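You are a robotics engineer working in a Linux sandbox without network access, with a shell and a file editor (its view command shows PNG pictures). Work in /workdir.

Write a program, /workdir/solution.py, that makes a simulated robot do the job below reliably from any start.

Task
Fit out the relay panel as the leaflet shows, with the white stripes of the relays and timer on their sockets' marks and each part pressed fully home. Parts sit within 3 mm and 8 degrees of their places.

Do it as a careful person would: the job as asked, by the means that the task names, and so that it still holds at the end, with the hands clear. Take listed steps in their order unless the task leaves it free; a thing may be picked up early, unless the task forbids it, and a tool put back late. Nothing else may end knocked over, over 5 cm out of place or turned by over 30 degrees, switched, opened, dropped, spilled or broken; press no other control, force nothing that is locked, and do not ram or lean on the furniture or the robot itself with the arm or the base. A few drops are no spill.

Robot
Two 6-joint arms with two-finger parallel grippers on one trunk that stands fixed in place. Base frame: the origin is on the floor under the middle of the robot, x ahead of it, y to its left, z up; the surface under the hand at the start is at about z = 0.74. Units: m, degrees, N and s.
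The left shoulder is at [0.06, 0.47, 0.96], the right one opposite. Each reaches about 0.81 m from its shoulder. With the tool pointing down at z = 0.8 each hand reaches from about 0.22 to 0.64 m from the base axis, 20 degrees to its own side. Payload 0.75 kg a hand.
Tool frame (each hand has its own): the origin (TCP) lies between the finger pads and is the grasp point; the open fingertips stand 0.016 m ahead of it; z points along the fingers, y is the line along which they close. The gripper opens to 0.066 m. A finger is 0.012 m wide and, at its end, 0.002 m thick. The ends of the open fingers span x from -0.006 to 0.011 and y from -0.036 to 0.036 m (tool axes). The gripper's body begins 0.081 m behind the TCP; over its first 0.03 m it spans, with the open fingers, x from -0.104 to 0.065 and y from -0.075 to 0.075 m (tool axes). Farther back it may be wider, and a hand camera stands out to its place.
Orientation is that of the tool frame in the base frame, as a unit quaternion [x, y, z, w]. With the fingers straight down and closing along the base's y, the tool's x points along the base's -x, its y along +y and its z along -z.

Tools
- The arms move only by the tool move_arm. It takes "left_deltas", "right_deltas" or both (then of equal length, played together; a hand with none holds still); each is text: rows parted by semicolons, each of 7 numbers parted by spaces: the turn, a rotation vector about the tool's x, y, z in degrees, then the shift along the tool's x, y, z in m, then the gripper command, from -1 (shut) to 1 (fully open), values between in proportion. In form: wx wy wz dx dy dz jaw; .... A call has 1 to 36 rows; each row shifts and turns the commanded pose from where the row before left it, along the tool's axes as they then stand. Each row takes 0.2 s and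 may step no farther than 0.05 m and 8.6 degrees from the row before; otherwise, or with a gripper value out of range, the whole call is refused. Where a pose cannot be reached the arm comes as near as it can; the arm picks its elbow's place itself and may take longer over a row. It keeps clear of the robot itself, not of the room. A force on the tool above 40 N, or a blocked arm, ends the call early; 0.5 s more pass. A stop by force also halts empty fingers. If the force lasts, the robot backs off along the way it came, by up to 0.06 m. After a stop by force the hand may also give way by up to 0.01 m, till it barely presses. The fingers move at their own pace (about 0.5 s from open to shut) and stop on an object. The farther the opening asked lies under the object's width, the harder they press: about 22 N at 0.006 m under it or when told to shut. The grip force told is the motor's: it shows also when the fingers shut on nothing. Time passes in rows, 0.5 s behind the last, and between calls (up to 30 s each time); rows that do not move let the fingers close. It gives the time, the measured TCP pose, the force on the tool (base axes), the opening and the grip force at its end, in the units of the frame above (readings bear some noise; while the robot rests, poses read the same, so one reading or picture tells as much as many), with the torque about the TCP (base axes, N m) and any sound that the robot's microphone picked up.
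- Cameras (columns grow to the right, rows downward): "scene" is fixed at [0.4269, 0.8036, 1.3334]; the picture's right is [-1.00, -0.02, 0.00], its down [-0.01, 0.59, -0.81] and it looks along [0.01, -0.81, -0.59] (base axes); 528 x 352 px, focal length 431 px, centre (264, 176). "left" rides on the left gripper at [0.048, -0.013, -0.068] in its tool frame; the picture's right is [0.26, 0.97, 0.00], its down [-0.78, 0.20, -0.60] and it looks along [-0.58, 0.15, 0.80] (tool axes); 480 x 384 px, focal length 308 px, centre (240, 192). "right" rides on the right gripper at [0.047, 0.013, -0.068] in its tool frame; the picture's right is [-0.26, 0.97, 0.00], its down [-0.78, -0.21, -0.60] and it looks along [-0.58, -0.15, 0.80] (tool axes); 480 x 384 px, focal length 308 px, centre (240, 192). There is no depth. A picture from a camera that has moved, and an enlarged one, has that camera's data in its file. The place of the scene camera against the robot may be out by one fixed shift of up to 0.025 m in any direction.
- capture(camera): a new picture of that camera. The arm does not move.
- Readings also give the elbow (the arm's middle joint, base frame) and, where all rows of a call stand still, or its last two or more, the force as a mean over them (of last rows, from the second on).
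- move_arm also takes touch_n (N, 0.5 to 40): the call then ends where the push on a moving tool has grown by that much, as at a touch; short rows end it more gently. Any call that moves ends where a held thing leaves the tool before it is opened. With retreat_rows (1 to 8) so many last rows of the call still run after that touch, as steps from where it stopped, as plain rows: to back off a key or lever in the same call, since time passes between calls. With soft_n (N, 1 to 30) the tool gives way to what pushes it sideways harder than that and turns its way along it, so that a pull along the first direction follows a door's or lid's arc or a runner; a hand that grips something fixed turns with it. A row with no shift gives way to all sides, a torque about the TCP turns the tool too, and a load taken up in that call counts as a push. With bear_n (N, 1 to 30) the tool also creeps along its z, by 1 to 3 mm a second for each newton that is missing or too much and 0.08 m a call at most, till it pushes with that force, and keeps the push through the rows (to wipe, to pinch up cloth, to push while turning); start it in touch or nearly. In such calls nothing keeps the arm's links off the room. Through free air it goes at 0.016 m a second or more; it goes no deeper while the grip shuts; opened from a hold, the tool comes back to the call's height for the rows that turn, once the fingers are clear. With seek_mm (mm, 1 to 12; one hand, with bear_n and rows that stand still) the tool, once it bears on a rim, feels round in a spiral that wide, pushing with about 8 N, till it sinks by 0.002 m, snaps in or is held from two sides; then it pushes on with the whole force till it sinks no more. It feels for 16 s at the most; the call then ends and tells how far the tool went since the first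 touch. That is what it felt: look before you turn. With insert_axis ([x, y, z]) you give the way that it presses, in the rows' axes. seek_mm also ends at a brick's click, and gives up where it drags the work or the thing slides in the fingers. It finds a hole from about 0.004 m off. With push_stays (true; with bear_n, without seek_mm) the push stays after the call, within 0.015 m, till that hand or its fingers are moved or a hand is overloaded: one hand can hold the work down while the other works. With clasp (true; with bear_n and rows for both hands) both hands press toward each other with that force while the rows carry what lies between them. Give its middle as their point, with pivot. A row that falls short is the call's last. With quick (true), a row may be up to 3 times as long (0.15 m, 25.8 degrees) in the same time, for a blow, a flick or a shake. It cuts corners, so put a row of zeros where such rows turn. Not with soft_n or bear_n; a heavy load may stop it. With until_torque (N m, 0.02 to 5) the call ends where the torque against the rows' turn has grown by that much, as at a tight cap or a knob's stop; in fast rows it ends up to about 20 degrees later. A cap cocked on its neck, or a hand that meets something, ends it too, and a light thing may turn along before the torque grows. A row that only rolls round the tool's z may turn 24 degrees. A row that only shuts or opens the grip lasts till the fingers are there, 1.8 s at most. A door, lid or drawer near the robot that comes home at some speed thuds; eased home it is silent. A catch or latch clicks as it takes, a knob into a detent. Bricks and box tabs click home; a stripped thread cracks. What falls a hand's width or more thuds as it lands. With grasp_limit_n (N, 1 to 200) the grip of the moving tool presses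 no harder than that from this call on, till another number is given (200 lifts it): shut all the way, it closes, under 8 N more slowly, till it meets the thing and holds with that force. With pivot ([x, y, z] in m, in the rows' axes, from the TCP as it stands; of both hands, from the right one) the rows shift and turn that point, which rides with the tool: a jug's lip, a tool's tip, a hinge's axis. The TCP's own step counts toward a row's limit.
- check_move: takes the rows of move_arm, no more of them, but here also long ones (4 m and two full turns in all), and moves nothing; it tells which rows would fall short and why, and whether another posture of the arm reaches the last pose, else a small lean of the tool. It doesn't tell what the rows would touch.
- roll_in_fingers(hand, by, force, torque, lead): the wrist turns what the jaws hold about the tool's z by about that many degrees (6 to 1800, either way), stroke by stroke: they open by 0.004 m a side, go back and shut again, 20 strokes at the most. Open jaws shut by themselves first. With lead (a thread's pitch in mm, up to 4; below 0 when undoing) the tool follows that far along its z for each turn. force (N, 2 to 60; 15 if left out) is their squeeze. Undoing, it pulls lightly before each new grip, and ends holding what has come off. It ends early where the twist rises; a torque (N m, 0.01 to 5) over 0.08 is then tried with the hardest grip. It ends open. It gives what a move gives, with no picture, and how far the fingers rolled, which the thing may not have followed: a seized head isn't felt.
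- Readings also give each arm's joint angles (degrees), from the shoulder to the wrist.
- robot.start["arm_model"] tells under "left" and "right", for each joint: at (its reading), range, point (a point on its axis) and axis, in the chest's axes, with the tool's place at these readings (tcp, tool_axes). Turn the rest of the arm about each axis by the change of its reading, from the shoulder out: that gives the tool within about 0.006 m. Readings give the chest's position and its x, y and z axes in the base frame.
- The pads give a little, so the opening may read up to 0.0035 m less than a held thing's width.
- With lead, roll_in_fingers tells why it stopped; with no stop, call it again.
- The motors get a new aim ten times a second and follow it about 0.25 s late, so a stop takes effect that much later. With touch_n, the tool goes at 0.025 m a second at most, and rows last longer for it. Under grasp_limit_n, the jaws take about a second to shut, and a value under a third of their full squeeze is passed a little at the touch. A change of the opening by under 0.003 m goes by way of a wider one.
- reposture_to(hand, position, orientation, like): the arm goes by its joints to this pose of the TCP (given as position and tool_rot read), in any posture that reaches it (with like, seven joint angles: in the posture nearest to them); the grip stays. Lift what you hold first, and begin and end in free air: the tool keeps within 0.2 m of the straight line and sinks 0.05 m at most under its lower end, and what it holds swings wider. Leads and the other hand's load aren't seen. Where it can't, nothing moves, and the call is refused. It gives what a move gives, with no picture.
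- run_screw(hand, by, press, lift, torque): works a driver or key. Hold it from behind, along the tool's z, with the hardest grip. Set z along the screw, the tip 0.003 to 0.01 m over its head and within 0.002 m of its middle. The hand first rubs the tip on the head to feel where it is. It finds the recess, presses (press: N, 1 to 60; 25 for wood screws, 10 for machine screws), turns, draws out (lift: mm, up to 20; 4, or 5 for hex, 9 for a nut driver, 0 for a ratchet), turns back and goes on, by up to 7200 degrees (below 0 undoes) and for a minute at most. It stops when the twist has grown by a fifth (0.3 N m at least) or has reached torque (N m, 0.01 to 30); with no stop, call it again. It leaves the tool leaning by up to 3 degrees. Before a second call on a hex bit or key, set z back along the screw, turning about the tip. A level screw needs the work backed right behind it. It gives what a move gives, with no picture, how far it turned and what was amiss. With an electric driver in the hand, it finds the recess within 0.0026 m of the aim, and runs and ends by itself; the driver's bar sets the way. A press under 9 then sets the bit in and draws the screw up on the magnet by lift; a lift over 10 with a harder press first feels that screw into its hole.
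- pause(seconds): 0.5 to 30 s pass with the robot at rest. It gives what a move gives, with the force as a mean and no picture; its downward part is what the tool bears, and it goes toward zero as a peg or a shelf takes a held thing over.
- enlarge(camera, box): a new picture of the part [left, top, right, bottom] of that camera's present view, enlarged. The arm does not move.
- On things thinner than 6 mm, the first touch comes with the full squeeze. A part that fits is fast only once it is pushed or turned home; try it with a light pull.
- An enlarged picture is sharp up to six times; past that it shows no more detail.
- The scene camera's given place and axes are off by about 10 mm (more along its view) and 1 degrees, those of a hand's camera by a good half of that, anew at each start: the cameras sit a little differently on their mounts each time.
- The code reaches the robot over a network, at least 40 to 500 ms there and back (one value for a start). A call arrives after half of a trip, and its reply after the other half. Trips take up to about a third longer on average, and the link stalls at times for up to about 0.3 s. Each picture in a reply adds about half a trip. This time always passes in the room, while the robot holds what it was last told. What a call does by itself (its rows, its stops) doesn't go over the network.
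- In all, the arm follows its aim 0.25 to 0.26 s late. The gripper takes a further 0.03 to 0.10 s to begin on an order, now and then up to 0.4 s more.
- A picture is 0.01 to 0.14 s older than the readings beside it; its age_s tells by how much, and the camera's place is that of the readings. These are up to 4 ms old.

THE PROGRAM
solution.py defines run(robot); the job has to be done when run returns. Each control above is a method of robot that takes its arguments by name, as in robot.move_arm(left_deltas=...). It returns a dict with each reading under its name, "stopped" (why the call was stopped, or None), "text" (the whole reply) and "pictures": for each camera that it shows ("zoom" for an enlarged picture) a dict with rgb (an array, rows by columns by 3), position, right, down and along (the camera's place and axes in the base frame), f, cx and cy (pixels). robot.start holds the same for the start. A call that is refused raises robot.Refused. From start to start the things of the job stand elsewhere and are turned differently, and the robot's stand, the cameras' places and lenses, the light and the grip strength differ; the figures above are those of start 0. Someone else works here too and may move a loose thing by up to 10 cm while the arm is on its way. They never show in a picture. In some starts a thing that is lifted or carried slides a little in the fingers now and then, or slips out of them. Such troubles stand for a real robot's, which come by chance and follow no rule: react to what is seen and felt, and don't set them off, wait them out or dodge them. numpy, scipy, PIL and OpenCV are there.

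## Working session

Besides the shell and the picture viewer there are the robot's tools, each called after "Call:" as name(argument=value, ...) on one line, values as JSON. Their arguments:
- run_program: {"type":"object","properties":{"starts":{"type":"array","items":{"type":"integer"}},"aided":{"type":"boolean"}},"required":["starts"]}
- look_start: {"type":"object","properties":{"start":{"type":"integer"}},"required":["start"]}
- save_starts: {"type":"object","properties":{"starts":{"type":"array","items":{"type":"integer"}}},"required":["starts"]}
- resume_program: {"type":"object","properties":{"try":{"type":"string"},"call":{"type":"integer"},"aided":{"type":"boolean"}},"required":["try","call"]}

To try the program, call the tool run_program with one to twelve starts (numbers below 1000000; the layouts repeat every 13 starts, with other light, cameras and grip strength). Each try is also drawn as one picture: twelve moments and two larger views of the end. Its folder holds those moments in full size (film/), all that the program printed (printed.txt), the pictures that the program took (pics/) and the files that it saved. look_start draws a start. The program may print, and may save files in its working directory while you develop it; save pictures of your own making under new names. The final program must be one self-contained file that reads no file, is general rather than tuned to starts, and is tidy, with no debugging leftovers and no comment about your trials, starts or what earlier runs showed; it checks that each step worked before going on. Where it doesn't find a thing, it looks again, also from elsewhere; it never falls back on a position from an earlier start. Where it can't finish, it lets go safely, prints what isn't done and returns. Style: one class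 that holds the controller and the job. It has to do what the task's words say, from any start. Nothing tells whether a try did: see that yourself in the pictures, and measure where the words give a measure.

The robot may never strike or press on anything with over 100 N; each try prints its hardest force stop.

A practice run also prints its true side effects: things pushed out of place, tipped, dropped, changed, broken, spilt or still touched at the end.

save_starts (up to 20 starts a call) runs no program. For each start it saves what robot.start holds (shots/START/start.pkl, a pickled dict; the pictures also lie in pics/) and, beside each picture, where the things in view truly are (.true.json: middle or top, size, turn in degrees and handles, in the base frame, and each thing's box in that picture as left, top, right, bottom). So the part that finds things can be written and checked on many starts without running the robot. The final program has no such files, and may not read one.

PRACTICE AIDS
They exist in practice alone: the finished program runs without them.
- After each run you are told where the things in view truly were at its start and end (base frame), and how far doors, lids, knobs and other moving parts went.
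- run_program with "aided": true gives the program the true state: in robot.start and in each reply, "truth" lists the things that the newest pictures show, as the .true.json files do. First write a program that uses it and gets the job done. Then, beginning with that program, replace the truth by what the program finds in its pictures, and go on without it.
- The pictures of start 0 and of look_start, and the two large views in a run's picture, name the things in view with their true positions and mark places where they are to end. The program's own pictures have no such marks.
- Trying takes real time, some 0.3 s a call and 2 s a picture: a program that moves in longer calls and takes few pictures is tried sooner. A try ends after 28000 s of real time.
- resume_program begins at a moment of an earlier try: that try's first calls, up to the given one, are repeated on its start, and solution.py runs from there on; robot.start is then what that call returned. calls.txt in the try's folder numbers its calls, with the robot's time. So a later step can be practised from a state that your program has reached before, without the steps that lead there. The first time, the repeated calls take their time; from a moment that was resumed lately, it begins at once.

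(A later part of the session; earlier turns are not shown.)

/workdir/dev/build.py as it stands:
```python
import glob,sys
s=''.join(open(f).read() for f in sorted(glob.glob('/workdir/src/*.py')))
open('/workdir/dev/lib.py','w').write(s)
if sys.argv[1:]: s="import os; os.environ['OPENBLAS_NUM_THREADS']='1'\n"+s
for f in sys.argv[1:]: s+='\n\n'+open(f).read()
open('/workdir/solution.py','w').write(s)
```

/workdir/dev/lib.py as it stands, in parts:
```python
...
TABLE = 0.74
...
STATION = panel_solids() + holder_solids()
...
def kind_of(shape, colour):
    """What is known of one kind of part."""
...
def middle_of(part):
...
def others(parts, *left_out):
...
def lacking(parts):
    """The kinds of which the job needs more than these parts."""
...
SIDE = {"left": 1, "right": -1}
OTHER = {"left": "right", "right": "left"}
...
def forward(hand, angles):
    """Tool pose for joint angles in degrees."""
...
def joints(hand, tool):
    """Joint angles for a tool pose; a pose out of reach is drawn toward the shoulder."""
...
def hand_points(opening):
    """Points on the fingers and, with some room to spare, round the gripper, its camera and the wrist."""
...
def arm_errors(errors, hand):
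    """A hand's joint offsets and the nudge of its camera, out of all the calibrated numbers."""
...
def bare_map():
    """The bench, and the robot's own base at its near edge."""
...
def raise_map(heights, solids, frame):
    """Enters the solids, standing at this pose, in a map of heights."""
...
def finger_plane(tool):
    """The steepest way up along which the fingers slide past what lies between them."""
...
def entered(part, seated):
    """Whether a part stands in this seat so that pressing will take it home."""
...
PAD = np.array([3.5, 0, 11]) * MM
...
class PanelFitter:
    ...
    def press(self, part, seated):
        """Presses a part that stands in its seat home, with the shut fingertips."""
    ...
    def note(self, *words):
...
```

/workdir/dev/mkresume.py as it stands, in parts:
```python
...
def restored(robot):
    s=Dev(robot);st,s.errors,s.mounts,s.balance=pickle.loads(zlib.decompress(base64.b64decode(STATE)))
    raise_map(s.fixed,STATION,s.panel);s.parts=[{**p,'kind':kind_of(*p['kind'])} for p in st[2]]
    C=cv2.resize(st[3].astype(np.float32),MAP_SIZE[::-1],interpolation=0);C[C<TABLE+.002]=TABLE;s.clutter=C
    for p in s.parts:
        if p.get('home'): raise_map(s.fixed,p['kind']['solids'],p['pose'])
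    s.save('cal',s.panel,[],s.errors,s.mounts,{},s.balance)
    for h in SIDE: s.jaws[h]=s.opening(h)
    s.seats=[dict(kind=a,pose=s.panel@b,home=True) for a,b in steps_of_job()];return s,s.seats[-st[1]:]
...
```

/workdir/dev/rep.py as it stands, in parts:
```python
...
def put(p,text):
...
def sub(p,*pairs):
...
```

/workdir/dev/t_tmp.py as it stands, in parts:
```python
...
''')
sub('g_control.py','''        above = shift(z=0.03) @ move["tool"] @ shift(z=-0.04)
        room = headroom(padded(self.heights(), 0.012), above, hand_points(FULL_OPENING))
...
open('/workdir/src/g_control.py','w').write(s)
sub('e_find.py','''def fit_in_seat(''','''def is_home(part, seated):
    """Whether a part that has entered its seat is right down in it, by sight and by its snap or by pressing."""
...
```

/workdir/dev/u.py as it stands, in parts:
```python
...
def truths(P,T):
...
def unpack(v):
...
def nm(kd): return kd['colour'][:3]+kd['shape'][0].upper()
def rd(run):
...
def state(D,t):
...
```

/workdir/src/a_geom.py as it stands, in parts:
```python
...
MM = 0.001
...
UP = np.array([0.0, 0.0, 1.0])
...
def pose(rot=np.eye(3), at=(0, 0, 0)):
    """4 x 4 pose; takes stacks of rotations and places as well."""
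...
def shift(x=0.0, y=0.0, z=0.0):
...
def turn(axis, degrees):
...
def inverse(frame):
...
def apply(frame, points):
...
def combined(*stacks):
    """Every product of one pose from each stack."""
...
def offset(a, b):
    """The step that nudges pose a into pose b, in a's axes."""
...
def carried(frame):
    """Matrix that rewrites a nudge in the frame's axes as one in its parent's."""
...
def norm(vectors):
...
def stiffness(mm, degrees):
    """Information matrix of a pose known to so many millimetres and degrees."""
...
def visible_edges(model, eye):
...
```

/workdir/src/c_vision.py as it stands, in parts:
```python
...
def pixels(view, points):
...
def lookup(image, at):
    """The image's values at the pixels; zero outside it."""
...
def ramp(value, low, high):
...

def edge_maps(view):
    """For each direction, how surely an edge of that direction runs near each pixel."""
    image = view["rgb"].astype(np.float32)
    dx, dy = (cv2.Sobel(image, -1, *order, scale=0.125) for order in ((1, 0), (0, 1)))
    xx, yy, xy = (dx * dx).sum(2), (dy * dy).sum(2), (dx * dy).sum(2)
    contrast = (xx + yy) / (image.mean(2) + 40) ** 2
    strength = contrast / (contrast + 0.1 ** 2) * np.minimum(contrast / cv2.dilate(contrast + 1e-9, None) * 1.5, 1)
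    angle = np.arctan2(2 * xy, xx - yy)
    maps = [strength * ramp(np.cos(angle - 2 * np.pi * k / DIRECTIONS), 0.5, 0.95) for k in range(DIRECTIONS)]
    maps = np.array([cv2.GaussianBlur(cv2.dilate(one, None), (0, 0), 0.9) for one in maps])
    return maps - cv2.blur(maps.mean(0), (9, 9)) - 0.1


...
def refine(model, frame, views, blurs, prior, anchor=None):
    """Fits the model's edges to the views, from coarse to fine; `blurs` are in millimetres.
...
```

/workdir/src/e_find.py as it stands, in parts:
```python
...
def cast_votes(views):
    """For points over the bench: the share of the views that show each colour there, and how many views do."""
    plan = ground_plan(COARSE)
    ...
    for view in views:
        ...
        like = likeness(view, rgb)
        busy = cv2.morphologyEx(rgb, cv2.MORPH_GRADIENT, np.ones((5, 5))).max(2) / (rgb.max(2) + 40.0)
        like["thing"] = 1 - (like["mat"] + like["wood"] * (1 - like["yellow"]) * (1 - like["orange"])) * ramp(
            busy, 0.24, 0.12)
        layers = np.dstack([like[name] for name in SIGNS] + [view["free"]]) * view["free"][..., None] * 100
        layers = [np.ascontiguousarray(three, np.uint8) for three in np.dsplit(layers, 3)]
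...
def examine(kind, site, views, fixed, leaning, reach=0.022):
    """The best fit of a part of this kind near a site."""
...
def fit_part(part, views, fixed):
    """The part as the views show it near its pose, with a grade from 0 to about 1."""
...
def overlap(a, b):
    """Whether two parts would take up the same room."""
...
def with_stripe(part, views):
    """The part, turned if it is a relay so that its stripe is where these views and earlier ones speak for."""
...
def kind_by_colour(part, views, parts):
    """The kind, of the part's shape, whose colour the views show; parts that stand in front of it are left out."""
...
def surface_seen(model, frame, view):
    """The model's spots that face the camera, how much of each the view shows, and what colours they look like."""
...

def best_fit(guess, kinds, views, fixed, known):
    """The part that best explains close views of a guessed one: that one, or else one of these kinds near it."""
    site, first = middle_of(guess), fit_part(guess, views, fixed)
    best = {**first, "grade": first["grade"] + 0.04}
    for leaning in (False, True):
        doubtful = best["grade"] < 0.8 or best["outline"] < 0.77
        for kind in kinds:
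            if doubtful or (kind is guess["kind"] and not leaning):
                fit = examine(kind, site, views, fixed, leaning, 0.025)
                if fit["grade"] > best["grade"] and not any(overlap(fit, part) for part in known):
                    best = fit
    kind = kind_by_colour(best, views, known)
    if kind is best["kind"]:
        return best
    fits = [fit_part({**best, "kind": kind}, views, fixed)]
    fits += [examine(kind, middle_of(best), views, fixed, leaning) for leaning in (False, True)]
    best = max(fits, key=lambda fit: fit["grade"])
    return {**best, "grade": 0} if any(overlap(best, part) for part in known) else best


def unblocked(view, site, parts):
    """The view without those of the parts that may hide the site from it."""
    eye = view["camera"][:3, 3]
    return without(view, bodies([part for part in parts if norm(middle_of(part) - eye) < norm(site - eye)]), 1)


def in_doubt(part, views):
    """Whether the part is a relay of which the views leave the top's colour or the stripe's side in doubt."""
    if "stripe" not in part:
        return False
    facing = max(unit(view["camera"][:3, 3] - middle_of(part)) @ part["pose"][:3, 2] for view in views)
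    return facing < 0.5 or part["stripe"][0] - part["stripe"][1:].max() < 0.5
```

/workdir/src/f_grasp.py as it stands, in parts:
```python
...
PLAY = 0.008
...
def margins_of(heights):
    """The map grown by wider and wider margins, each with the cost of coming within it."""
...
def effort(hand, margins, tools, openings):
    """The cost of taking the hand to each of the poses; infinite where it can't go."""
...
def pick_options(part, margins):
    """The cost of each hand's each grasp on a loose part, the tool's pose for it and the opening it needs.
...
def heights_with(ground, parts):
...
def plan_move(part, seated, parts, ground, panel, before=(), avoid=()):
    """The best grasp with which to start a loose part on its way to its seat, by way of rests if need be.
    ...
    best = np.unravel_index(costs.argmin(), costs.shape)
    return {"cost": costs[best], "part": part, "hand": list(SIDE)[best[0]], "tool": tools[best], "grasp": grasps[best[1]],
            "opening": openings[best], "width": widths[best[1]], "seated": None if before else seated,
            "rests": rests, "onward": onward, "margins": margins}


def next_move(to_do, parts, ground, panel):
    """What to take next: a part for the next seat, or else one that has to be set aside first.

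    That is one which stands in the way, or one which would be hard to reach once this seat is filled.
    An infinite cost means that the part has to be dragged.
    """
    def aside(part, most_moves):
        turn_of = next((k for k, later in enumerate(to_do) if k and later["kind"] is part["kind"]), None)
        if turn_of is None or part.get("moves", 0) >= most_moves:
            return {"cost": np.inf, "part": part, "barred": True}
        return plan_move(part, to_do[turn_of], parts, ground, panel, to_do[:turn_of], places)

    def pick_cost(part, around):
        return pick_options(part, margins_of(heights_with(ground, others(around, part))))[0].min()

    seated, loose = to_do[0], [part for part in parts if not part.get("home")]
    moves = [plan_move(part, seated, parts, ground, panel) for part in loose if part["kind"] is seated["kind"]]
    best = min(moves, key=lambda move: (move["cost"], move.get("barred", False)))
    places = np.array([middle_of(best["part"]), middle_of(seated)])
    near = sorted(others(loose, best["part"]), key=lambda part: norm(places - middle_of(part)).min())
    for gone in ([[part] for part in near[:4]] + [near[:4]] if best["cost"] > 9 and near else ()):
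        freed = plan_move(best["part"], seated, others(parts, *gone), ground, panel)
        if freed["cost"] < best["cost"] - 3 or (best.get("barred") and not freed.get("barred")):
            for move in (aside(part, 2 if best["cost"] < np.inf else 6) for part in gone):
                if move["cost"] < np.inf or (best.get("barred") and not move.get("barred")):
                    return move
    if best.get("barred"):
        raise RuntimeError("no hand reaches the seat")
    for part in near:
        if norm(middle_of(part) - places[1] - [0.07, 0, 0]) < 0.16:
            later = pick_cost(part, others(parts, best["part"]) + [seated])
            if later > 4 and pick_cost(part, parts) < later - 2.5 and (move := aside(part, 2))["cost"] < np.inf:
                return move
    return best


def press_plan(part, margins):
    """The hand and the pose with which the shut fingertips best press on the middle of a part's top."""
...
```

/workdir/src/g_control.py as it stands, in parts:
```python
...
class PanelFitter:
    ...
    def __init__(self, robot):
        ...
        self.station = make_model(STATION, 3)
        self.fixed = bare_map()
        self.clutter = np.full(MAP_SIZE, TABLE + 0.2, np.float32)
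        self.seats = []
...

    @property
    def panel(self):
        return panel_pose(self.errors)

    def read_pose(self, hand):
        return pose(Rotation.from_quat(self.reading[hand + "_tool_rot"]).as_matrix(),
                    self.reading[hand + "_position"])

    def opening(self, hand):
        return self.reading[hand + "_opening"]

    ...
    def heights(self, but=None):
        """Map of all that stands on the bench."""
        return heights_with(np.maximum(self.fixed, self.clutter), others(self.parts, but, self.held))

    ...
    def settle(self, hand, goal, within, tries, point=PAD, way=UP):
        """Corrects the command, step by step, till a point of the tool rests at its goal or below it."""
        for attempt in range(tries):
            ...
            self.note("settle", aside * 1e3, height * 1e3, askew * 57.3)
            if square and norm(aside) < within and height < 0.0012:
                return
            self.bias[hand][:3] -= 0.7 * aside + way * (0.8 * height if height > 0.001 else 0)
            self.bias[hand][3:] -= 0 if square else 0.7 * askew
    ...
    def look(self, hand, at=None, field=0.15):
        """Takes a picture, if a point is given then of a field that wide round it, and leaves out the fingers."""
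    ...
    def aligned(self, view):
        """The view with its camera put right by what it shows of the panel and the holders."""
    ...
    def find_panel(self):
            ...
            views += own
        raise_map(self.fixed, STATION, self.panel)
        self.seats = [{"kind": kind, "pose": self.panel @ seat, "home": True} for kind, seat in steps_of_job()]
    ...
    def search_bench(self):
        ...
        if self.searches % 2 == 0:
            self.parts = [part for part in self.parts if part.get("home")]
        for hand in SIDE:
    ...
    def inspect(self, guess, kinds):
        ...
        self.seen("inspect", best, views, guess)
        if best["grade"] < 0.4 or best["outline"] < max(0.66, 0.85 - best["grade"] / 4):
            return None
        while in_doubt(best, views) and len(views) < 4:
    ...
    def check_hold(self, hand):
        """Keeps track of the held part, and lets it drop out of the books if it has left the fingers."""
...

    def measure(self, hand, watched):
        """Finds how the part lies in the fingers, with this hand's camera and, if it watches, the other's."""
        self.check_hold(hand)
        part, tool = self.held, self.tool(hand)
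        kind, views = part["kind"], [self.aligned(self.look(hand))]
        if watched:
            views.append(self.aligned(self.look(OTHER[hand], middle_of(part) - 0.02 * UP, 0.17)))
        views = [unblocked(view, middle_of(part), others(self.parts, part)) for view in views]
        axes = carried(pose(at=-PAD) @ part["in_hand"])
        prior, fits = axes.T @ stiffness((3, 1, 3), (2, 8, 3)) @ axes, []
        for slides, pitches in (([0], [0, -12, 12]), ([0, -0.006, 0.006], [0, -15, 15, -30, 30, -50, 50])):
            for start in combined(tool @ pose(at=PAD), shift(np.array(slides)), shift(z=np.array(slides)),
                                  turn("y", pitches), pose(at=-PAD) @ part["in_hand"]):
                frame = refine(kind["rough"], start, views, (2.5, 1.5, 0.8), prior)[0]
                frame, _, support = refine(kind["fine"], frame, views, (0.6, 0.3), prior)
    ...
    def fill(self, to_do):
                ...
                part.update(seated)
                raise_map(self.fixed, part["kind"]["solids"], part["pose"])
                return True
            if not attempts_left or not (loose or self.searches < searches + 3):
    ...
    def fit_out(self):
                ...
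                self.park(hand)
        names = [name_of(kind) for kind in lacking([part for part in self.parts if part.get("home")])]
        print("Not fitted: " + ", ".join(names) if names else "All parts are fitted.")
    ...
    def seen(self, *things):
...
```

```bash
cd /workdir/dev && sed -n 1,94p ../src/a_geom.py | grep -A8 -E "^def (combined|carried|stiffness|offset)" ; cat > p31.py <<'E'
from rep import *
put('e_find.py','''
def best_fit(guess, kinds, views, fixed, known):
    """The part that best explains close views of a guessed one: that one, or else one of these kinds near it."""
    site, first = middle_of(guess), fit_part(guess, views, fixed)
    best = {**first, "grade": first["grade"] + 0.04}
    for leaning in (False, True):
        doubtful = best["grade"] < 0.8 or best["outline"] < 0.77
        for kind in kinds:
            if doubtful or (kind is guess["kind"] and not leaning):
                fit = examine(kind, site, views, fixed, leaning, 0.025)
                if fit["grade"] > best["grade"] and not any(overlap(fit, part) for part in known):
                    best = fit
    for _ in range(2):
        kind = kind_by_colour(best, views, known)
        if kind is not best["kind"]:
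            fits = [fit_part({**best, "kind": kind}, views, fixed)]
            fits += [examine(kind, middle_of(best), views, fixed, leaning) for leaning in (False, True)]
            best = max(fits, key=lambda fit: fit["grade"])
            if any(overlap(best, part) for part in known):
                return {**best, "grade": 0}
    return best


def mottling(part, views):
    """The share of a part's plain faces on which the views show edges that the part doesn't have."""
    model, shares = part["kind"]["fine"], []
    for view in views:
        scale, free = MM * view["f"] / norm(view["camera"][:3, 3] - middle_of(part)), view["free"].copy()
        own = model["points"][visible_edges(model, (inverse(part["pose"]) @ view["camera"])[:3, 3])]
        for at in np.rint(pixels(view, apply(part["pose"], own))).astype(int).tolist():
            cv2.circle(free, at, round(1.8 * scale), 0, -1)
        index, weight, _ = surface_seen(model, part["pose"], {**view, "free": free})
        weight = weight * (model["colours"][index] == part["kind"]["colour"])
        busy = unrest(cv2.GaussianBlur(view["rgb"], (0, 0), 1.0), 2 * int(0.7 * scale) + 1)
        busy = lookup(busy, pixels(view, apply(part["pose"], model["spots"][index])))
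        shares.append(weight @ ramp(busy, 0.15, 0.3) / (weight.sum() + 1))
    return np.mean(shares)


def convincing(part, views):
    """Whether a fit to close views is good enough to act on. A plug, which a socket may mimic, has to look plain."""
    plain = min(0.64 + 0.4 * mottling(part, views), 0.76) if part["kind"]["shape"] == "plug" else 0
    return part["grade"] >= 0.4 and part["outline"] >= max(0.66, 0.85 - part["grade"] / 4, plain)


def fit_in_hand(part, tool, views):
    """The share of a held part's edges that the views show, and its pose. It may have slid and turned on the pads."""
    kind, axes = part["kind"], carried(pose(at=-PAD) @ part["in_hand"])
    prior, fits = axes.T @ stiffness((3, 1, 3), (2, 8, 3)) @ axes, []
    little, far = np.array([0, -6, 6]) * MM, np.array([12, 18, 24, 30]) * MM
    outward = np.concatenate([shift(z=far), pose(at=np.outer(-far, finger_plane(tool) @ tool[:3, :3]))])
    for slides, pitches, enough in ((np.eye(4)[None], [0, -12, 12], 0.6),
                                    (combined(shift(little), shift(z=little)), [0, -15, 15, -30, 30, -50, 50], 0.52),
                                    (outward, [0, -15, 15, -30, 30], 0)):
        for start in combined(tool @ pose(at=PAD), turn("y", pitches), slides, pose(at=-PAD) @ part["in_hand"]):
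            frame = refine(kind["rough"], start, views, (2.5, 1.5, 0.8), prior)[0]
            frame, _, support = refine(kind["fine"], frame, views, (0.6, 0.3), prior)
            fits.append((support - 2 * norm(offset(part["pose"], frame)[:3]), frame))
        if max(support for support, _ in fits) > enough:
            break
    return max(fits, key=lambda fit: fit[0])
''')
sub('e_find.py','''        busy = cv2.morphologyEx(rgb, cv2.MORPH_GRADIENT, np.ones((5, 5))).max(2) / (rgb.max(2) + 40.0)
        like["thing"] = 1 - (like["mat"] + like["wood"] * (1 - like["yellow"]) * (1 - like["orange"])) * ramp(
            busy, 0.24, 0.12)
''','''        bench = like["mat"] + like["wood"] * (1 - like["yellow"]) * (1 - like["orange"])
        like["thing"] = 1 - bench * ramp(unrest(rgb, 5), 0.24, 0.12)
''')
sub('c_vision.py','''def edge_maps(view):''','''def unrest(rgb, size):
    """How much the picture changes in a square of this size round each pixel, for its brightness."""
    return cv2.morphologyEx(rgb, cv2.MORPH_GRADIENT, np.ones((size, size))).max(2) / (rgb.max(2) + 40.0)


def edge_maps(view):''')
put('g_control.py','''
    def measure(self, hand, watched):
        """Finds how the part lies in the fingers, with this hand's camera and, if it watches, the other's."""
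        self.check_hold(hand)
        part, tool, views = self.held, self.tool(hand), [self.aligned(self.look(hand))]
        if watched:
            views.append(self.aligned(self.look(OTHER[hand], middle_of(part) - 0.02 * UP, 0.17)))
        views = [unblocked(view, middle_of(part), others(self.parts, part)) for view in views]
        support, frame = fit_in_hand(part, tool, views)
        self.seen("measure", {**part, "pose": frame, "outline": support}, views, part)
        if support > 0.45 + 0.1 * ramp(norm(offset(part["pose"], frame) * [10, 10, 10, 1, 1, 1]), 0.1, 0.3):
            part.update(with_stripe({**part, "pose": frame}, views))
            part["in_hand"] = inverse(tool) @ part["pose"]
''')
sub('g_control.py','''        if best["grade"] < 0.4 or best["outline"] < max(0.66, 0.85 - best["grade"] / 4):
''','''        if not convincing(best, views):
''')
E
python3 p31.py; cat > t_ms.py <<'E'
from u import *
n=0;S=[]
for r in sorted(glob.glob('/workdir/runs/028_*')+glob.glob('/workdir/runs/030_*')):
    r=r.split('/')[-1];D=rd(r)
    L=[l for l in open(f'/workdir/runs/{r}/log.txt') if ' measure ' in l]
    for l,(w,V,s,c,T,g) in zip(L,[f for f in D['fit'] if f[0]=='measure']):
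        o=float(l.split(' o ')[1].split()[0]);S.append(o)
        if o>.55: continue
        kd=kind_of(s,c);views=[unpack({**D['view'][k],'camera':cam}) for k,cam in V];h=views[0]['hand']
        tool=forward(h,joints(h,views[0]['told'])+arm_errors(D['cal'][0][2],h)[0])
        p=dict(kind=kd,pose=g[2],in_hand=inverse(tool)@g[2])
        parts=[q for q in state(D,views[0]['t'])[1] if q.get('home') or q['kind'] is not kd]
        views=[unblocked(v,middle_of(p),parts) for v in views]
        t0=time.time();su,F=fit_in_hand(p,tool,views)
        tr=truths(D['P'],sum([v['truth'] for v in views],[]))
        e=lambda T:min([norm(t[1]-middle_of(dict(kind=kd,pose=T))) for t in tr if t[0] is kd]+[1])*1e3
        print(r,[k for k,_ in V],nm(kd),'o %.2f -> %.2f  err prior %.0f old %.0f new %.0f turn %.0f  %.1fs'%(o,su,e(g[2]),e(T),e(F),norm(offset(g[2],F)[3:])*57.3,time.time()-t0))
print(len(S),np.percentile(S,[1,5,25,50]))
E
time python3 t_ms.py
```

```text
def combined(*stacks):
    """Every product of one pose from each stack."""
    return functools.reduce(lambda a, b: (a.reshape(-1, 1, 4, 4) @ b).reshape(-1, 4, 4), stacks)


def nudge(step):
    """The small motion given by a shift and a rotation vector."""
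    return pose(spin(step[..., 3:]), step[..., :3])

--
def offset(a, b):
    """The step that nudges pose a into pose b, in a's axes."""
    between = inverse(a) @ b
    return np.concatenate([between[..., :3, 3], rotvec(between)], -1)


def carried(frame):
    """Matrix that rewrites a nudge in the frame's axes as one in its parent's."""
    rot = frame[:3, :3]
    return np.block([[rot, np.cross(frame[:3, 3], rot.T).T], [np.zeros((3, 3)), rot]])


def norm(vectors):
    return np.sqrt(np.einsum("...i,...i->...", vectors, vectors))

--
def stiffness(mm, degrees):
    """Information matrix of a pose known to so many millimetres and degrees."""
    return np.diag(np.r_[np.broadcast_to(mm, 3) * MM, np.radians(np.broadcast_to(degrees, 3))] ** -2.0)

028_start76 [83, 84] greF o 0.55 -> 0.55  err prior 9 old 3 new 3 turn 5  0.7s
028_start83 [96, 97] greC o 0.51 -> 0.51  err prior 3 old 0 new 0 turn 1  1.2s
028_start83 [108, 109] greC o 0.53 -> 0.53  err prior 3 old 3 new 3 turn 2  0.7s
028_start83 [401, 402] greR o 0.55 -> 0.55  err prior 1 old 4 new 4 turn 5  1.2s
030_start84 [135, 136] redP o 0.53 -> 0.53  err prior 2 old 2 new 2 turn 1  0.6s
030_start90 [182, 183] bluR o 0.42 -> 0.61  err prior 23 old 29 new 4 turn 1  1.6s
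030_start92 [243, 244] bluR o 0.54 -> 0.54  err prior 1 old 3 new 3 turn 2  1.1s
030_start92 [253, 254] bluR o 0.54 -> 0.54  err prior 1 old 2 new 2 turn 2  1.1s
030_start96 [97, 98] greC o 0.53 -> 0.53  err prior 3 old 3 new 3 turn 1  0.7s
030_start96 [109, 110] greC o 0.55 -> 0.55  err prior 3 old 2 new 2 turn 1  0.8s
838 [0.55 0.61 0.71 0.75]
real	0m11.408s
user	0m11.133s
sys	0m0.224s
```

```bash
cd /workdir/dev && cat > p32.py <<'E'
from rep import *
put('f_grasp.py','''
def next_move(to_do, parts, ground, panel):
    """What to take next: a part for the next seat, or else one that has to be set aside first.

    That is one which stands in the way, or one which would be hard to reach once this seat is filled.
    An infinite cost means that the part has to be dragged.
    """
    def aside(part, most_moves, avoid):
        turn_of = next((k for k, later in enumerate(to_do) if k and later["kind"] is part["kind"]), None)
        if turn_of is None or part.get("moves", 0) >= most_moves:
            return {"cost": np.inf, "part": part, "barred": True}
        return plan_move(part, to_do[turn_of], parts, ground, panel, to_do[:turn_of], [*avoid, middle_of(part)])

    def pick_cost(part, around):
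        return pick_options(part, margins_of(heights_with(ground, others(around, part))))[0].min()

    seated, loose = to_do[0], [part for part in parts if not part.get("home")]
    moves = [plan_move(part, seated, parts, ground, panel) for part in loose if part["kind"] is seated["kind"]]
    best = min(moves, key=lambda move: (move["cost"], move["barred"]))
    places = np.array([middle_of(best["part"]), middle_of(seated)])
    near = sorted(others(loose, best["part"]), key=lambda part: norm(places - middle_of(part)).min())
    if best["cost"] > 9 and near:
        obstacles, room = in_the_way(best, near[:4], seated, parts, ground, panel)
        for move in (aside(part, 2 if best["cost"] < np.inf else 5, [*places, *room]) for part in obstacles):
            if move["cost"] < np.inf or (best["barred"] and not move["barred"]):
                return move
    if best["barred"]:
        raise RuntimeError("no hand reaches the seat")
    for part in near:
        if norm(middle_of(part) - places[1] - [0.07, 0, 0]) < 0.16:
            later = pick_cost(part, others(parts, best["part"]) + [seated])
            if later > 4 and pick_cost(part, parts) < later - 2.5:
                move = aside(part, 2, places)
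                if move["cost"] < np.inf:
                    return move
    return best
''')
sub('f_grasp.py','''def next_move(to_do''','''def in_the_way(move, suspects, seated, parts, ground, panel):
    """Those of the suspects without which a move would be much easier, and the places that the hand then needs."""
    def replanned(gone):
        return plan_move(move["part"], seated, others(parts, *gone), ground, panel)

    freed, obstacles = replanned(suspects), suspects
    if not (freed["cost"] < move["cost"] - 3 or freed["barred"] < move["barred"]):
        return [], []
    for part in suspects[::-1]:
        plan = replanned(others(obstacles, part))
        if plan["cost"] <= freed["cost"] + 2 and plan["barred"] <= freed["barred"]:
            obstacles = others(obstacles, part)
    points = apply(freed["tool"], hand_points(freed["opening"])[::9]) if freed["cost"] < np.inf else np.zeros((0, 3))
    return obstacles, points[points[:, 2] < TABLE + 0.08]


def next_move(to_do''',
'''    return {"cost": costs[best], "part": part, "hand": list(SIDE)[best[0]], "tool": tools[best], "grasp": grasps[best[1]],
            "opening": openings[best], "width": widths[best[1]], "seated": None if before else seated,
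            "rests": rests, "onward": onward, "margins": margins}''',
'''    return {"cost": costs[best], "part": part, "barred": False, "hand": list(SIDE)[best[0]], "tool": tools[best],
            "grasp": grasps[best[1]], "opening": openings[best], "width": widths[best[1]], "margins": margins,
            "seated": None if before else seated, "rests": rests, "onward": onward}''')
sub('g_control.py','''            if square and norm(aside) < within and height < 0.0012:
                return
''','''            if (square and norm(aside) < within and height < 0.0012) or self.reading[hand + "_wrist_force"][2] > 15:
                return
''','''        """Corrects the command, step by step, till a point of the tool rests at its goal or below it."""''',
'''        """Corrects the command, step by step, till a point of the tool rests at its goal or bears on something."""''')
E
python3 p32.py; cat > t_92.py <<'E'
from u import *
D=rd('030_start92')
for t in (1244,1340,2540):
    todo,parts,C=state(D,t);P=D['P'];fx=D['fx'].copy()
    for p in parts:
        p['moves']=min(p.get('moves',0),1)
        if p.get('home'): raise_map(fx,p['kind']['solids'],p['pose'])
    g=np.maximum(fx,C)
    for k in range(5):
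        t0=time.time();m=next_move(todo,parts,g,P);p=m['part'];print(t,nm(p['kind']),m['cost'],'%.1fs'%(time.time()-t0),end=' ')
        if m['cost']==np.inf or m['seated']: print();break
        F=m['rests'];c=effort(m['hand'],m['margins'],F@m['grasp'],m['width']+PLAY)+m['onward'];p['pose']=F[c.argmin()];p['moves']+=1;print(middle_of(p))
D=rd('030_start90')
w,V,s,c,T,g=[f for f in D['fit'] if f[1][0][0]==184][0]
views=[unpack({**D['view'][k],'camera':cam}) for k,cam in V]
kd=kind_of(*g[:2]);b=best_fit(dict(kind=kd,pose=g[2]),[kd],views,D['fx'],[]);print(nm(b['kind']),b['grade'],b['outline'],middle_of(b),convincing(b,views))
F=[]
for r in glob.glob('/workdir/runs/030_*'):
    F+=[(f[2]) for h,o,r_,T,f,tm,op in rd(r.split('/')[-1])['move'] if T[2,3]>.84]
print(np.percentile(F,[0,1,50,99,100]))
E
python3 t_92.py
```

```text
1244 greR 5.977255971522103 4.2s [ 0.3  -0.08  0.77]
1244 blaP 10.98772815190922 0.6s 
1340 greR 6.055047360522483 4.1s [ 0.3  -0.08  0.77]
1340 blaP 10.98772815190922 0.6s 
2540 greR 6.058434034133649 3.9s [ 0.3  -0.11  0.77]
2540 blaP 9.798456202224326 0.7s 
bluR 0.7930521196881248 0.7970778188090886 [0.32 0.05 0.76] True
[-5.3 -4.1  0.5  3.   3.8]
```

```bash
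cd /workdir; dev/sm.sh 030_start84 030_start85 030_start87 030_start88 030_start93 030_start94 030_start95; cd dev; python3 t_moved.py 030_start84 030_start85 030_start87 030_start88 030_start89 030_start90 030_start91 030_start93 030_start94 030_start95 030_start96 | cut -c1-200
```

```text
## 030_start84: | 405 greF l0 T h-0.2 | 473 greF r3 dn | 539 greF l0 <551 MISHAP the part isn't where it was> | 634 greF l1 T h-0.1 | 697 redF l5 dn | 746 redF l0 T h0.1 | 821 greC l0 T h0.3 | 879 greC r3 dn | 929 greC l0 T h0.5 | 988 greC r4 T h0.6 | 1058 redP l8 F | 1138 redP l0 T h0.1 | 1209 yelP l1 T h-0.0 | 1287 bluP l0 T h0.2 | 1354 blaP l0 T h0.3 | 1420 bluR l0 T h-0.1 | 1502 oraR l0 T h-0.4 | 1574 bluR l4 F | 1652 bluR l0 T h-0.1 | 1726 greR l11 dn | 1799 greR l6 F | 1877 greR l1 T h-0.4 <1974 END cpu 148 real 2006 home 14>
## 030_start85: | 344 greF r0 T h0.0 | 397 greF r0 T h-0.1 | 454 redF r2 <464 MISHAP the part isn't where it was> | 519 redF r1 T h0.1 | 583 greC r0 T h0.2 | 646 greC r0 T h0.3 | 700 greC r0 T h0.3 | 750 redP r0 T h0.1 | 810 yelP r0 T h-0.0 | 870 bluP r0 T h0.1 | 931 blaP r5 T h0.2 | 991 greR r7 F | 1068 bluR l5 F | 1148 bluR r0 F h-0.2 | 1222 oraR r10 F | 1298 oraR r1 T h-0.4 | 1366 bluR l7 F | 1438 bluR r0 T h-0.4 | 1510 greR r0 T h-0.4 <1591 END cpu 136 real 1736 home 14>
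## 030_start87: | 395 greF r0 T h0.1 | 463 greF r0 T h0.1 | 519 redF r0 T h-0.1 | 586 greC r0 T h0.2 | 639 greC r0 T h0.4 | 692 greC r0 T h0.4 | 741 redP r0 T h0.3 | 807 yelP r0 T h-0.1 | 864 bluP r4 <883 heard pop> T h0.9 | 930 blaP r1 T h0.5 | 996 bluR r1 F h0.2 | 1071 oraR r1 F h-0.1 | 1145 bluR l10 dn | 1208 bluR l5 F | 1285 bluR r0 T h-0.2 | 1354 greR l11 F <1408 STOPPED None ["left row 1 (row 1: the arm can't take that pose from th> | 1430 greR r0 T h-0.4 <1513 END cpu 137 real 1679 home 14>
## 030_start88: | 373 greF r0 T h0.1 | 443 greF r0 T h0.2 | 506 redF r0 T h0.1 | 562 greC r0 T h0.4 | 633 greC r0 T h0.3 | 689 greC r0 T h0.6 | 749 redP l6 dn | 804 redP r0 T h0.2 | 862 yelP r0 T h-0.0 | 931 bluP r2 T h-0.1 | 995 blaP r3 T h-0.0 | 1059 bluR l1 T h-0.1 | 1149 oraR l6 F | 1219 oraR r1 T h-0.2 | 1299 bluR l6 F | 1368 bluR r1 T h-0.5 | 1450 greR r1 T h-0.1 <1525 END cpu 103 real 1597 home 14>
## 030_start93: | 606 greF r5 dn | 655 greF l0 T h-0.2 | 718 greF r8 dn | 777 greF l0 T h0.0 | 835 redF r4 dn | 883 redF l0 T h0.5 | 943 greC l0 T h0.3 | 1002 greC l1 T h0.2 | 1062 greC l4 T h0.6 | 1121 redP l0 T h0.1 | 1195 yelP l0 T h0.0 | 1265 bluP l0 T h0.3 | 1337 blaP l0 T h0.1 | 1409 bluR l4 F | 1484 bluR l0 F <1559 PRESS 1.36 0.72 2.13 False> h-0.4 | 1595 bluR l12 dn | 1670 greR l4 F | 1755 oraR l15 dn | 1814 oraR l1 T h-0.5 | 1899 bluR l5 F | 1972 bluR l0 F h-0.0 | 2050 greR l1 T h-0.1 <2143 END cpu 215 real 2270 home 14>
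## 030_start94: | 452 greF l0 T h0.1 | 520 greF l0 T h0.0 | 582 redF l0 T h0.2 | 649 greC l0 T h0.3 | 710 greC r3 dn | 778 greC l0 T h0.5 | 833 greC r3 T h0.9 | 898 redP l0 F h0.0 | 981 yelP l2 F h0.1 | 1058 bluP l0 T h-0.1 | 1144 blaP l0 T h0.1 | 1229 bluR l5 dn | 1284 bluR l1 F h0.5 | 1368 oraR l1 F h0.1 | 1447 bluR l7 dn | 1497 bluR l3 T h0.7 | 1602 greR l8 dn | 1668 greR r1 F h0.1 <1763 END cpu 157 real 1972 home 14>
## 030_start95: | 429 greF r4 dn | 499 greF l0 T h-0.1 | 558 greF r4 dn | 630 greF l0 T h-0.1 | 695 redF l1 T h0.0 | 763 greC l0 T h0.3 | 821 greC r3 dn | 869 greC l0 T h0.5 | 932 greC r3 T h0.2 | 1003 redP l0 T h0.1 | 1084 yelP l2 F h0.0 | 1173 bluP l1 F h0.8 | 1264 blaP l12 dn | 1324 blaP r1 T h0.3 | 1401 bluR l1 F h-0.2 | 1492 oraR l0 F h0.9 | 1577 bluR l8 F h-0.3 | 1667 greR l7 dn | 1736 greR r1 F h0.3 <1835 END cpu 149 real 1981 home 14>
030_start91 orange relay 233.5 237.0 [0.37 0.1  0.77] [  0. 136. -16.] []
030_start93 orange relay 290.9 296.4 [0.64 0.23 0.77] [ 14. -84. -16.] []
```

```bash
cd /workdir && grep -h " heard " runs/02[3-9]*/log.txt runs/030*/log.txt | cut -d' ' -f2- | sort | uniq -c; for f in runs/02[3-9]*/log.txt runs/030*/log.txt; do grep -B1 -A1 -E " heard (pop|.*pop)" $f | cut -c1-110 | sed "s|^|$(basename $(dirname $f)) |"; done | head -70
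```

```text
      6 heard pop
    382 heard snap
027_start68 841 seek True [ 0.2 -0.2 0.6 0.2 0.1 -0.2]
027_start68 842 heard pop
027_start68 852 aligned 113 0.66 [-0.2 -0.9 0.6 -0.4 0.2 0. ]
028_start74 1262 shut 30.10 31.00 [ 1.7 -3.5 1.2] 28.50
028_start74 1262 heard pop
028_start74 1264 dest 1.61 True
030_start87 883 shut 29.90 31.00 [-0.6 -0.3 -0.4] 27.10
030_start87 883 heard pop
030_start87 885 dest 1.61 True
030_start89 1574 settle [-1.2 0.9 -0.1] -2.24 [-0.1 0.3 -0.9]
030_start89 1574 heard pop
030_start89 1576 settle [0.4 1.6 0. ] -0.43 [0.3 0.1 0.1]
030_start89 --
030_start89 1665 dragged [ 0.2 -11.4 -20.7] [16.8, -13.8, 6.2]
030_start89 1665 heard pop
030_start89 1669 stop stopped in row 16 (left hand): the force on the tool passed its limit at 40 N (the readings are from
030_start92 758 seek True [ 0.1 0.5 0. 0.6 -0.1 0.4]
030_start92 760 heard pop
030_start92 766 aligned 100 0.63 [ 1. -1.2 -0.4 -0.3 -0.9 -0.1]
```

```bash
cd /workdir && for f in runs/02[78]*/log.txt runs/030*/log.txt; do echo -n "$(basename $(dirname $f)) $(grep -c 'heard snap' $f)/$(grep -c 'heard pop' $f)/$(tail -1 $f | awk '{print $NF}') ; "; done; echo; for r in "027_start68 800 960" "030_start92 720 830" "030_start87 860 940" "030_start89 1550 1720"; do set -- $r; echo "## $1"; awk -v a=$2 -v b=$3 '$1>=a && $1<=b' runs/$1/log.txt | grep -E "heard|====|seek|off seat|shut" | cut -c1-90; done
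```

```text
027_start65 14/0/14 ; 027_start66 14/0/14 ; 027_start68 14/1/14 ; 027_start69 14/0/14 ; 027_start71 14/0/14 ; 027_start72 14/0/14 ; 028_start73 14/0/14 ; 028_start74 12/1/12 ; 028_start75 14/0/14 ; 028_start76 13/0/13 ; 028_start77 14/0/14 ; 028_start80 14/0/14 ; 028_start83 13/0/13 ; 030_start84 14/0/14 ; 030_start85 14/0/14 ; 030_start87 14/1/14 ; 030_start88 14/0/14 ; 030_start89 15/2/14 ; 030_start90 14/0/14 ; 030_start91 14/0/14 ; 030_start92 9/1/9 ; 030_start93 14/0/14 ; 030_start94 14/0/14 ; 030_start95 14/0/14 ; 030_start96 14/0/14 ; 
## 027_start68
811 ==== MOVE grey cover 0.02 left [346.5 22. 757.7] call 330 cpu 115 real 933
825 shut 11.00 12.00 [-1.1 1.2 2. ] 22.00
837 heard snap
841 seek True [ 0.2 -0.2 0.6 0.2 0.1 -0.2]
842 heard pop
858 off seat 0.16 0.27 0.17 True
858 ==== MOVE grey cover 2.60 right [543. -93.9 756.7] call 357 cpu 117 real 980
873 shut 28.90 30.00 [0.5 1.3 0.3] 22.10
892 heard snap
897 seek True [-0.1 -0.7 0.4 -0.7 -0.2 0.8]
920 off seat 0.11 0.29 0.18 True
920 ==== MOVE red plug 0.88 left [539.6 210.3 758.8] call 389 cpu 119 real 1044
933 shut 12.20 13.00 [-1.3 0.2 -0.2] 22.00
958 seek False [-0.8 1.5 3.9 -0.4 -0.6 0.3]
## 030_start92
724 off seat 0.06 0.51 0.38 True
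724 ==== MOVE grey cover 1.39 right [ 318.8 -219.4 759.6] call 293 cpu 123 real 759
736 shut 29.00 30.00 [0.6 0.4 1.9] 30.00
755 heard snap
758 seek True [ 0.1 0.5 0. 0.6 -0.1 0.4]
760 heard pop
771 off seat 0.08 0.07 0.28 True
771 ==== MOVE grey cover 0.78 right [ 617.6 -341.3 759.2] call 321 cpu 125 real 817
788 shut 10.70 12.00 [-0.2 -1.3 1.2] 30.30
802 heard snap
805 seek True [-0.4 0.4 -0.2 0.2 0.2 -0.3]
817 off seat 0.04 0.10 0.36 True
817 ==== MOVE red plug 3.35 right [ 668.7 -128.6 759.4] call 348 cpu 126 real 867
## 030_start87
864 off seat 0.29 -0.07 0.18 True
864 ==== MOVE blue plug 4.75 right [512.9 14.9 748. ] call 402 cpu 96 real 832
883 shut 29.90 31.00 [-0.6 -0.3 -0.4] 27.10
883 heard pop
903 heard snap
906 seek True [-0.4 -0.3 0.2 -0.3 1.2 -0.4]
930 off seat 0.10 0.89 0.37 True
930 ==== MOVE black plug 1.93 right [ 664.3 -149.8 758.1] call 440 cpu 98 real 973
## 030_start89
1554 ==== MOVE black plug 12.28 left [611.5 54.3 770.4] call 691 cpu 99 real 1519
1574 heard pop
1578 shut 0.00 31.00 [-0.7 0.7 -0.1] 24.80
1578 MISHAP the jaws didn't shut on the part as they should
1592 ==== MOVE black plug 18.53 left [619.6 64.3 775.4] call 710 cpu 102 real 1547
1612 shut 0.00 31.00 [0.4 0.6 1.7] 25.90
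1612 MISHAP the jaws didn't shut on the part as they should
1633 ==== MOVE black plug inf left [616.1 76.4 772.5] call 725 cpu 106 real 1578
1657 heard snap
1665 heard pop
1682 ==== MOVE black plug 8.39 left [612.2 97.5 766.4] call 742 cpu 110 real 1618
1697 shut 0.00 31.00 [4.3 0.3 3.7] 22.90
1697 MISHAP the jaws didn't shut on the part as they should
```

```bash
cd /workdir/dev && cat > t_rel.py <<'E'
from u import *
import collections
R=collections.defaultdict(list)
for r in sys.argv[1:]:
  for r in sorted(glob.glob('/workdir/runs/'+r)):
    r=r.split('/')[-1];D=rd(r);L=[l.split() for l in open(f'/workdir/runs/{r}/log.txt')]
    for h in SIDE:
        M=[m for m in D['move'] if m[0]==h]
        for a,b in zip(M,M[1:]):
            ev=[l for l in L if float(l[0])<=b[5] and l[1] in('====','seek','set','shut','inspect','in')]
            if b[6]>a[6]+.004 and ev and ev[-1][1] in('seek','set') and b[3][2,3]<.83:
                sh=[l for l in ev if l[1]=='===='][-1][4];d=(b[3]-a[3])[:3,3]*1e3
                pop=any(l[1:3]==['heard','pop'] and abs(float(l[0])-b[5])<2 for l in L)
                home=np.abs(apply(inverse(D['P']),a[3][None,:3,3])[0,1])<.14
                R[sh,ev[-1][1],bool(home) and ev[-1][1]=='seek'].append((norm(d[:2]),d[2],norm(offset(a[3],b[3])[3:])*57.3))
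                if pop: print('POP',r,b[5],d,offset(a[3],b[3])*U,a[4],a[6],b[6])
for k,v in R.items(): v=np.array(v);print(k,len(v),'side',np.percentile(v[:,0],[50,90,100]),'z',np.percentile(v[:,1],[0,10,50,100]),'deg',np.percentile(v[:,2],[50,90,100]))
E
python3 t_rel.py '027*' '028*' '030*'
cat > x_pop.py <<'E'
def go_on(s,to_do):
    home=[p for p in s.parts if p.get('home') or any(entered(p,q) for q in s.seats)]
    covers=[p for p in home if p['kind']['shape']=='cover']
    for p in home:
        if p['kind']['shape']=='fuse' and any(norm((middle_of(p)-middle_of(c))[:2])<.01 for c in covers): continue
        q=next(q for q in s.seats if entered(p,q));n=s.snaps
        try: s.press(p,q)
        except s.mishaps as e: s.note('MISHAP',e)
        s.note('pressed',nm(p['kind']),middle_of(p)*1e3,'SNAP' if s.snaps>n else 'silent')
E
python3 mkresume.py 030_start92 771 x_pop.py
```

```text
POP 027_start68 842.3 [ 1.59  0.09 -0.01] [-1.58  0.08  0.16  0.11 -0.23 -0.12] [-2.3, 1.6, 5.1] 0.011 0.0331
POP 030_start92 759.7 [-0.91  0.53  0.32] [ 0.62 -0.91  0.06  0.16  0.    0.05] [-5.6, -3.6, -2.3] 0.029 0.0409
('relay', 'set', False) 58 side [ 0.47  2.61 18.54] z [-34.44  -6.86  -0.3    0.79] deg [0.22 0.65 4.38]
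('fuse', 'seek', True) 75 side [0.42 1.21 4.96] z [-1.42 -0.35  0.01 10.32] deg [0.18 0.36 1.16]
('cover', 'seek', True) 75 side [0.48 1.2  1.95] z [-0.38 -0.17  0.09  3.2 ] deg [0.16 0.28 0.52]
('plug', 'seek', True) 99 side [0.53 1.7  5.46] z [-1.8  -0.1   0.22  6.02] deg [0.23 0.48 1.06]
('plug', 'seek', False) 6 side [ 4.14 12.21 17.81] z [-9.85 -8.93 -3.78  2.4 ] deg [1.01 1.96 1.98]
('relay', 'seek', True) 92 side [ 0.54  2.57 13.55] z [-10.12  -2.41   0.25   2.3 ] deg [0.25 1.04 2.04]
('relay', 'seek', False) 35 side [ 1.67 11.45 19.32] z [-9.23 -5.53 -1.24  0.11] deg [0.41 1.52 2.14]
('fuse', 'set', False) 31 side [0.64 2.36 6.84] z [-3.02 -1.31 -0.11  1.94] deg [0.23 0.47 0.82]
('cover', 'set', False) 22 side [0.67 1.59 3.61] z [-6.01 -2.89 -0.46  0.31] deg [0.27 0.41 0.68]
('plug', 'set', False) 14 side [0.55 1.17 2.41] z [-2.62 -1.37 -0.23  0.1 ] deg [0.23 0.36 0.8 ]
state at 771.1
320 771.1 s move_arm

321 771.2 s enlarge
```

Call:
resume_program(try="030_start92", call=321, aided=true)

```text
start 92: the program ran to its end; ended at 773 s after 3 calls; force stops 0; side effects: none; picture: runs/031_start92/film.png
truly, at the start (base frame, m): blue topped relay middle [0.389, -0.057, 0.756], turned -107.0 degrees; orange relay middle [0.371, 0.242, 0.756], turned 68.0 degrees; blue topped relay middle [0.421, -0.001, 0.772], turned -119.0 degrees; grey timer middle [0.529, 0.112, 0.774], turned 81.0 degrees; green fuse middle [0.448, -0.204, 0.747], turned 103.0 degrees; green fuse middle [0.375, -0.405, 0.747], turned -42.0 degrees; red fuse middle [0.568, -0.445, 0.747], turned 127.0 degrees; clear fuse cover middle [0.556, -0.215, 0.758], turned 99.0 degrees; clear fuse cover middle [0.616, -0.342, 0.758], turned -151.0 degrees; clear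 fuse cover middle [0.315, -0.221, 0.758], turned 65.0 degrees; red link plug middle [0.666, -0.128, 0.759], turned 76.0 degrees; yellow link plug middle [0.636, 0.098, 0.746], turned 119.0 degrees; blue link plug middle [0.682, 0.188, 0.759], turned 68.0 degrees; black link plug middle [0.429, 0.046, 0.751], turned 179.0 degrees
truly, at the end (base frame, m): blue topped relay middle [0.389, -0.057, 0.756], turned -107.0 degrees; orange relay middle [0.371, 0.242, 0.756], turned 68.0 degrees; blue topped relay middle [0.421, -0.001, 0.772], turned -119.0 degrees; grey timer middle [0.529, 0.112, 0.774], turned 81.0 degrees; green fuse middle [0.489, 0.022, 0.77], turned -90.0 degrees; green fuse middle [0.489, 0.062, 0.77], turned 90.0 degrees; red fuse middle [0.489, -0.018, 0.77], turned -90.0 degrees; clear fuse cover middle [0.488, 0.062, 0.776], turned 90.0 degrees; clear fuse cover middle [0.616, -0.342, 0.758], turned -151.0 degrees; clear fuse cover middle [0.488, 0.022, 0.776], turned -90.0 degrees; red link plug middle [0.666, -0.128, 0.759], turned 76.0 degrees; yellow link plug middle [0.636, 0.098, 0.746], turned 119.0 degrees; blue link plug middle [0.682, 0.188, 0.759], turned 68.0 degrees; black link plug middle [0.429, 0.046, 0.751], turned 179.0 degrees; leaflet middle [0.817, 0.045, 0.873], turned -93.0 degrees; new blue coil middle [0.485, -0.46, 0.753], turned -82.0 degrees
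```

```bash
cd /workdir; cat runs/031_start92/log.txt; cat dev/build.py; tail -15 solution.py | cut -c1-160
```

```text
772 PRESS 0.00 0.00 0.00 True
772 MISHAP no finger reaches the part's top
772 pressed greC [491.2 23.6 774.7] silent
772 PRESS 0.00 0.00 0.00 True
772 MISHAP no finger reaches the part's top
772 pressed greC [491.3 63.6 774.7] silent
772 PRESS 0.00 0.00 0.00 True
772 MISHAP no finger reaches the part's top
772 pressed redF [491.1 -16.4 769. ] silent
772 END cpu 1 real 0 home 5
import glob,sys
s=''.join(open(f).read() for f in sorted(glob.glob('/workdir/src/*.py')))
open('/workdir/dev/lib.py','w').write(s)
if sys.argv[1:]: s="import os; os.environ['OPENBLAS_NUM_THREADS']='1'\n"+s
for f in sys.argv[1:]: s+='\n\n'+open(f).read()
open('/workdir/solution.py','w').write(s)
    s,to_do=restored(Started(robot))
    try: go_on(s,to_do)
    except Exception: s.note([l for l in traceback.format_exc().splitlines() if 'File' in l][-4:],traceback.format_exc().splitlines()[-1])
    s.note('END cpu %.0f real %.0f'%(time.process_time(),time.time()-s.t0),'home',sum(bool(p.get('home')) for p in s.parts))


def go_on(s,to_do):
    home=[p for p in s.parts if p.get('home') or any(entered(p,q) for q in s.seats)]
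    covers=[p for p in home if p['kind']['shape']=='cover']
    for p in home:
        if p['kind']['shape']=='fuse' and any(norm((middle_of(p)-middle_of(c))[:2])<.01 for c in covers): continue
        q=next(q for q in s.seats if entered(p,q));n=s.snaps
        try: s.press(p,q)
        except s.mishaps as e: s.note('MISHAP',e)
        s.note('pressed',nm(p['kind']),middle_of(p)*1e3,'SNAP' if s.snaps>n else 'silent')
```

```bash
cd /workdir/dev && cat > p33.py <<'E'
from rep import *
sub('g_control.py','''        self.fixed = bare_map()
''','''        self.bench = bare_map()
''','''    def read_pose(self, hand):''','''    @property
    def fitted(self):
        return [part for part in self.parts if part.get("home")]

    @property
    def fixed(self):
        """Map of the bench with the panel, the holders and the fitted parts."""
        return heights_with(self.bench, self.fitted)

    def read_pose(self, hand):''',
'''heights_with(np.maximum(self.fixed, self.clutter), others(self.parts, but, self.held))''','''heights_with(np.maximum(self.bench, self.clutter), others(self.parts, but, self.held))''',
'''        raise_map(self.fixed, STATION, self.panel)''','''        raise_map(self.bench, STATION, self.panel)''',
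'''            self.parts = [part for part in self.parts if part.get("home")]''','''            self.parts = self.fitted''',
'''                raise_map(self.fixed, part["kind"]["solids"], part["pose"])
''','',
'''lacking([part for part in self.parts if part.get("home")])''','''lacking(self.fitted)''')
sub('/workdir/dev/mkresume.py','raise_map(s.fixed,STATION','raise_map(s.bench,STATION','''    for p in s.parts:
        if p.get('home'): raise_map(s.fixed,p['kind']['solids'],p['pose'])
''','')
E
python3 p33.py; grep -n "self.fixed" ../src/g_control.py | cut -c1-150; python3 mkresume.py 030_start92 771 x_pop.py
```

```text
292:        site, heights = points.mean(0), heights_with(self.fixed, parts)
314:        best = best_fit(guess, kinds, views, self.fixed, known)
331:        sites, refuted = sites_of(*cast_votes(views), self.fixed), []
336:            for guess in guesses(lacking(self.parts), sites, views, self.fixed, self.parts, leaning, own, any_colour):
346:            return clutter_of(views, [(STATION, self.panel)] + bodies(self.parts), heights_with(self.fixed, self.parts))
590:            move = next_move(to_do, self.parts, np.maximum(self.fixed, self.clutter), self.panel)
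state at 771.1
320 771.1 s move_arm

321 771.2 s enlarge
```

Call:
resume_program(try="030_start92", call=321, aided=true)

```text
start 92: the program ran to its end; ended at 843 s after 54 calls; force stops 0; side effects: none; picture: runs/032_start92/film.png
truly, at the start (base frame, m): blue topped relay middle [0.389, -0.057, 0.756], turned -107.0 degrees; orange relay middle [0.371, 0.242, 0.756], turned 68.0 degrees; blue topped relay middle [0.421, -0.001, 0.772], turned -119.0 degrees; grey timer middle [0.529, 0.112, 0.774], turned 81.0 degrees; green fuse middle [0.448, -0.204, 0.747], turned 103.0 degrees; green fuse middle [0.375, -0.405, 0.747], turned -42.0 degrees; red fuse middle [0.568, -0.445, 0.747], turned 127.0 degrees; clear fuse cover middle [0.556, -0.215, 0.758], turned 99.0 degrees; clear fuse cover middle [0.616, -0.342, 0.758], turned -151.0 degrees; clear fuse cover middle [0.315, -0.221, 0.758], turned 65.0 degrees; red link plug middle [0.666, -0.128, 0.759], turned 76.0 degrees; yellow link plug middle [0.636, 0.098, 0.746], turned 119.0 degrees; blue link plug middle [0.682, 0.188, 0.759], turned 68.0 degrees; black link plug middle [0.429, 0.046, 0.751], turned 179.0 degrees
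truly, at the end (base frame, m): blue topped relay middle [0.389, -0.057, 0.756], turned -107.0 degrees; blue topped relay middle [0.421, -0.001, 0.772], turned -119.0 degrees; grey timer middle [0.529, 0.112, 0.774], turned 81.0 degrees; green fuse middle [0.489, 0.022, 0.77], turned -90.0 degrees; green fuse middle [0.489, 0.062, 0.77], turned 90.0 degrees; red fuse middle [0.489, -0.018, 0.77], turned -90.0 degrees; clear fuse cover middle [0.488, 0.062, 0.776], turned 90.0 degrees; clear fuse cover middle [0.616, -0.342, 0.758], turned -151.0 degrees; clear fuse cover middle [0.488, 0.022, 0.776], turned -90.0 degrees; red link plug middle [0.666, -0.128, 0.759], turned 76.0 degrees; yellow link plug middle [0.636, 0.098, 0.746], turned 119.0 degrees; blue link plug middle [0.682, 0.188, 0.759], turned 68.0 degrees; black link plug middle [0.429, 0.046, 0.751], turned 179.0 degrees; leaflet middle [0.817, 0.045, 0.873], turned -93.0 degrees; new blue coil middle [0.485, -0.46, 0.753], turned -82.0 degrees
```

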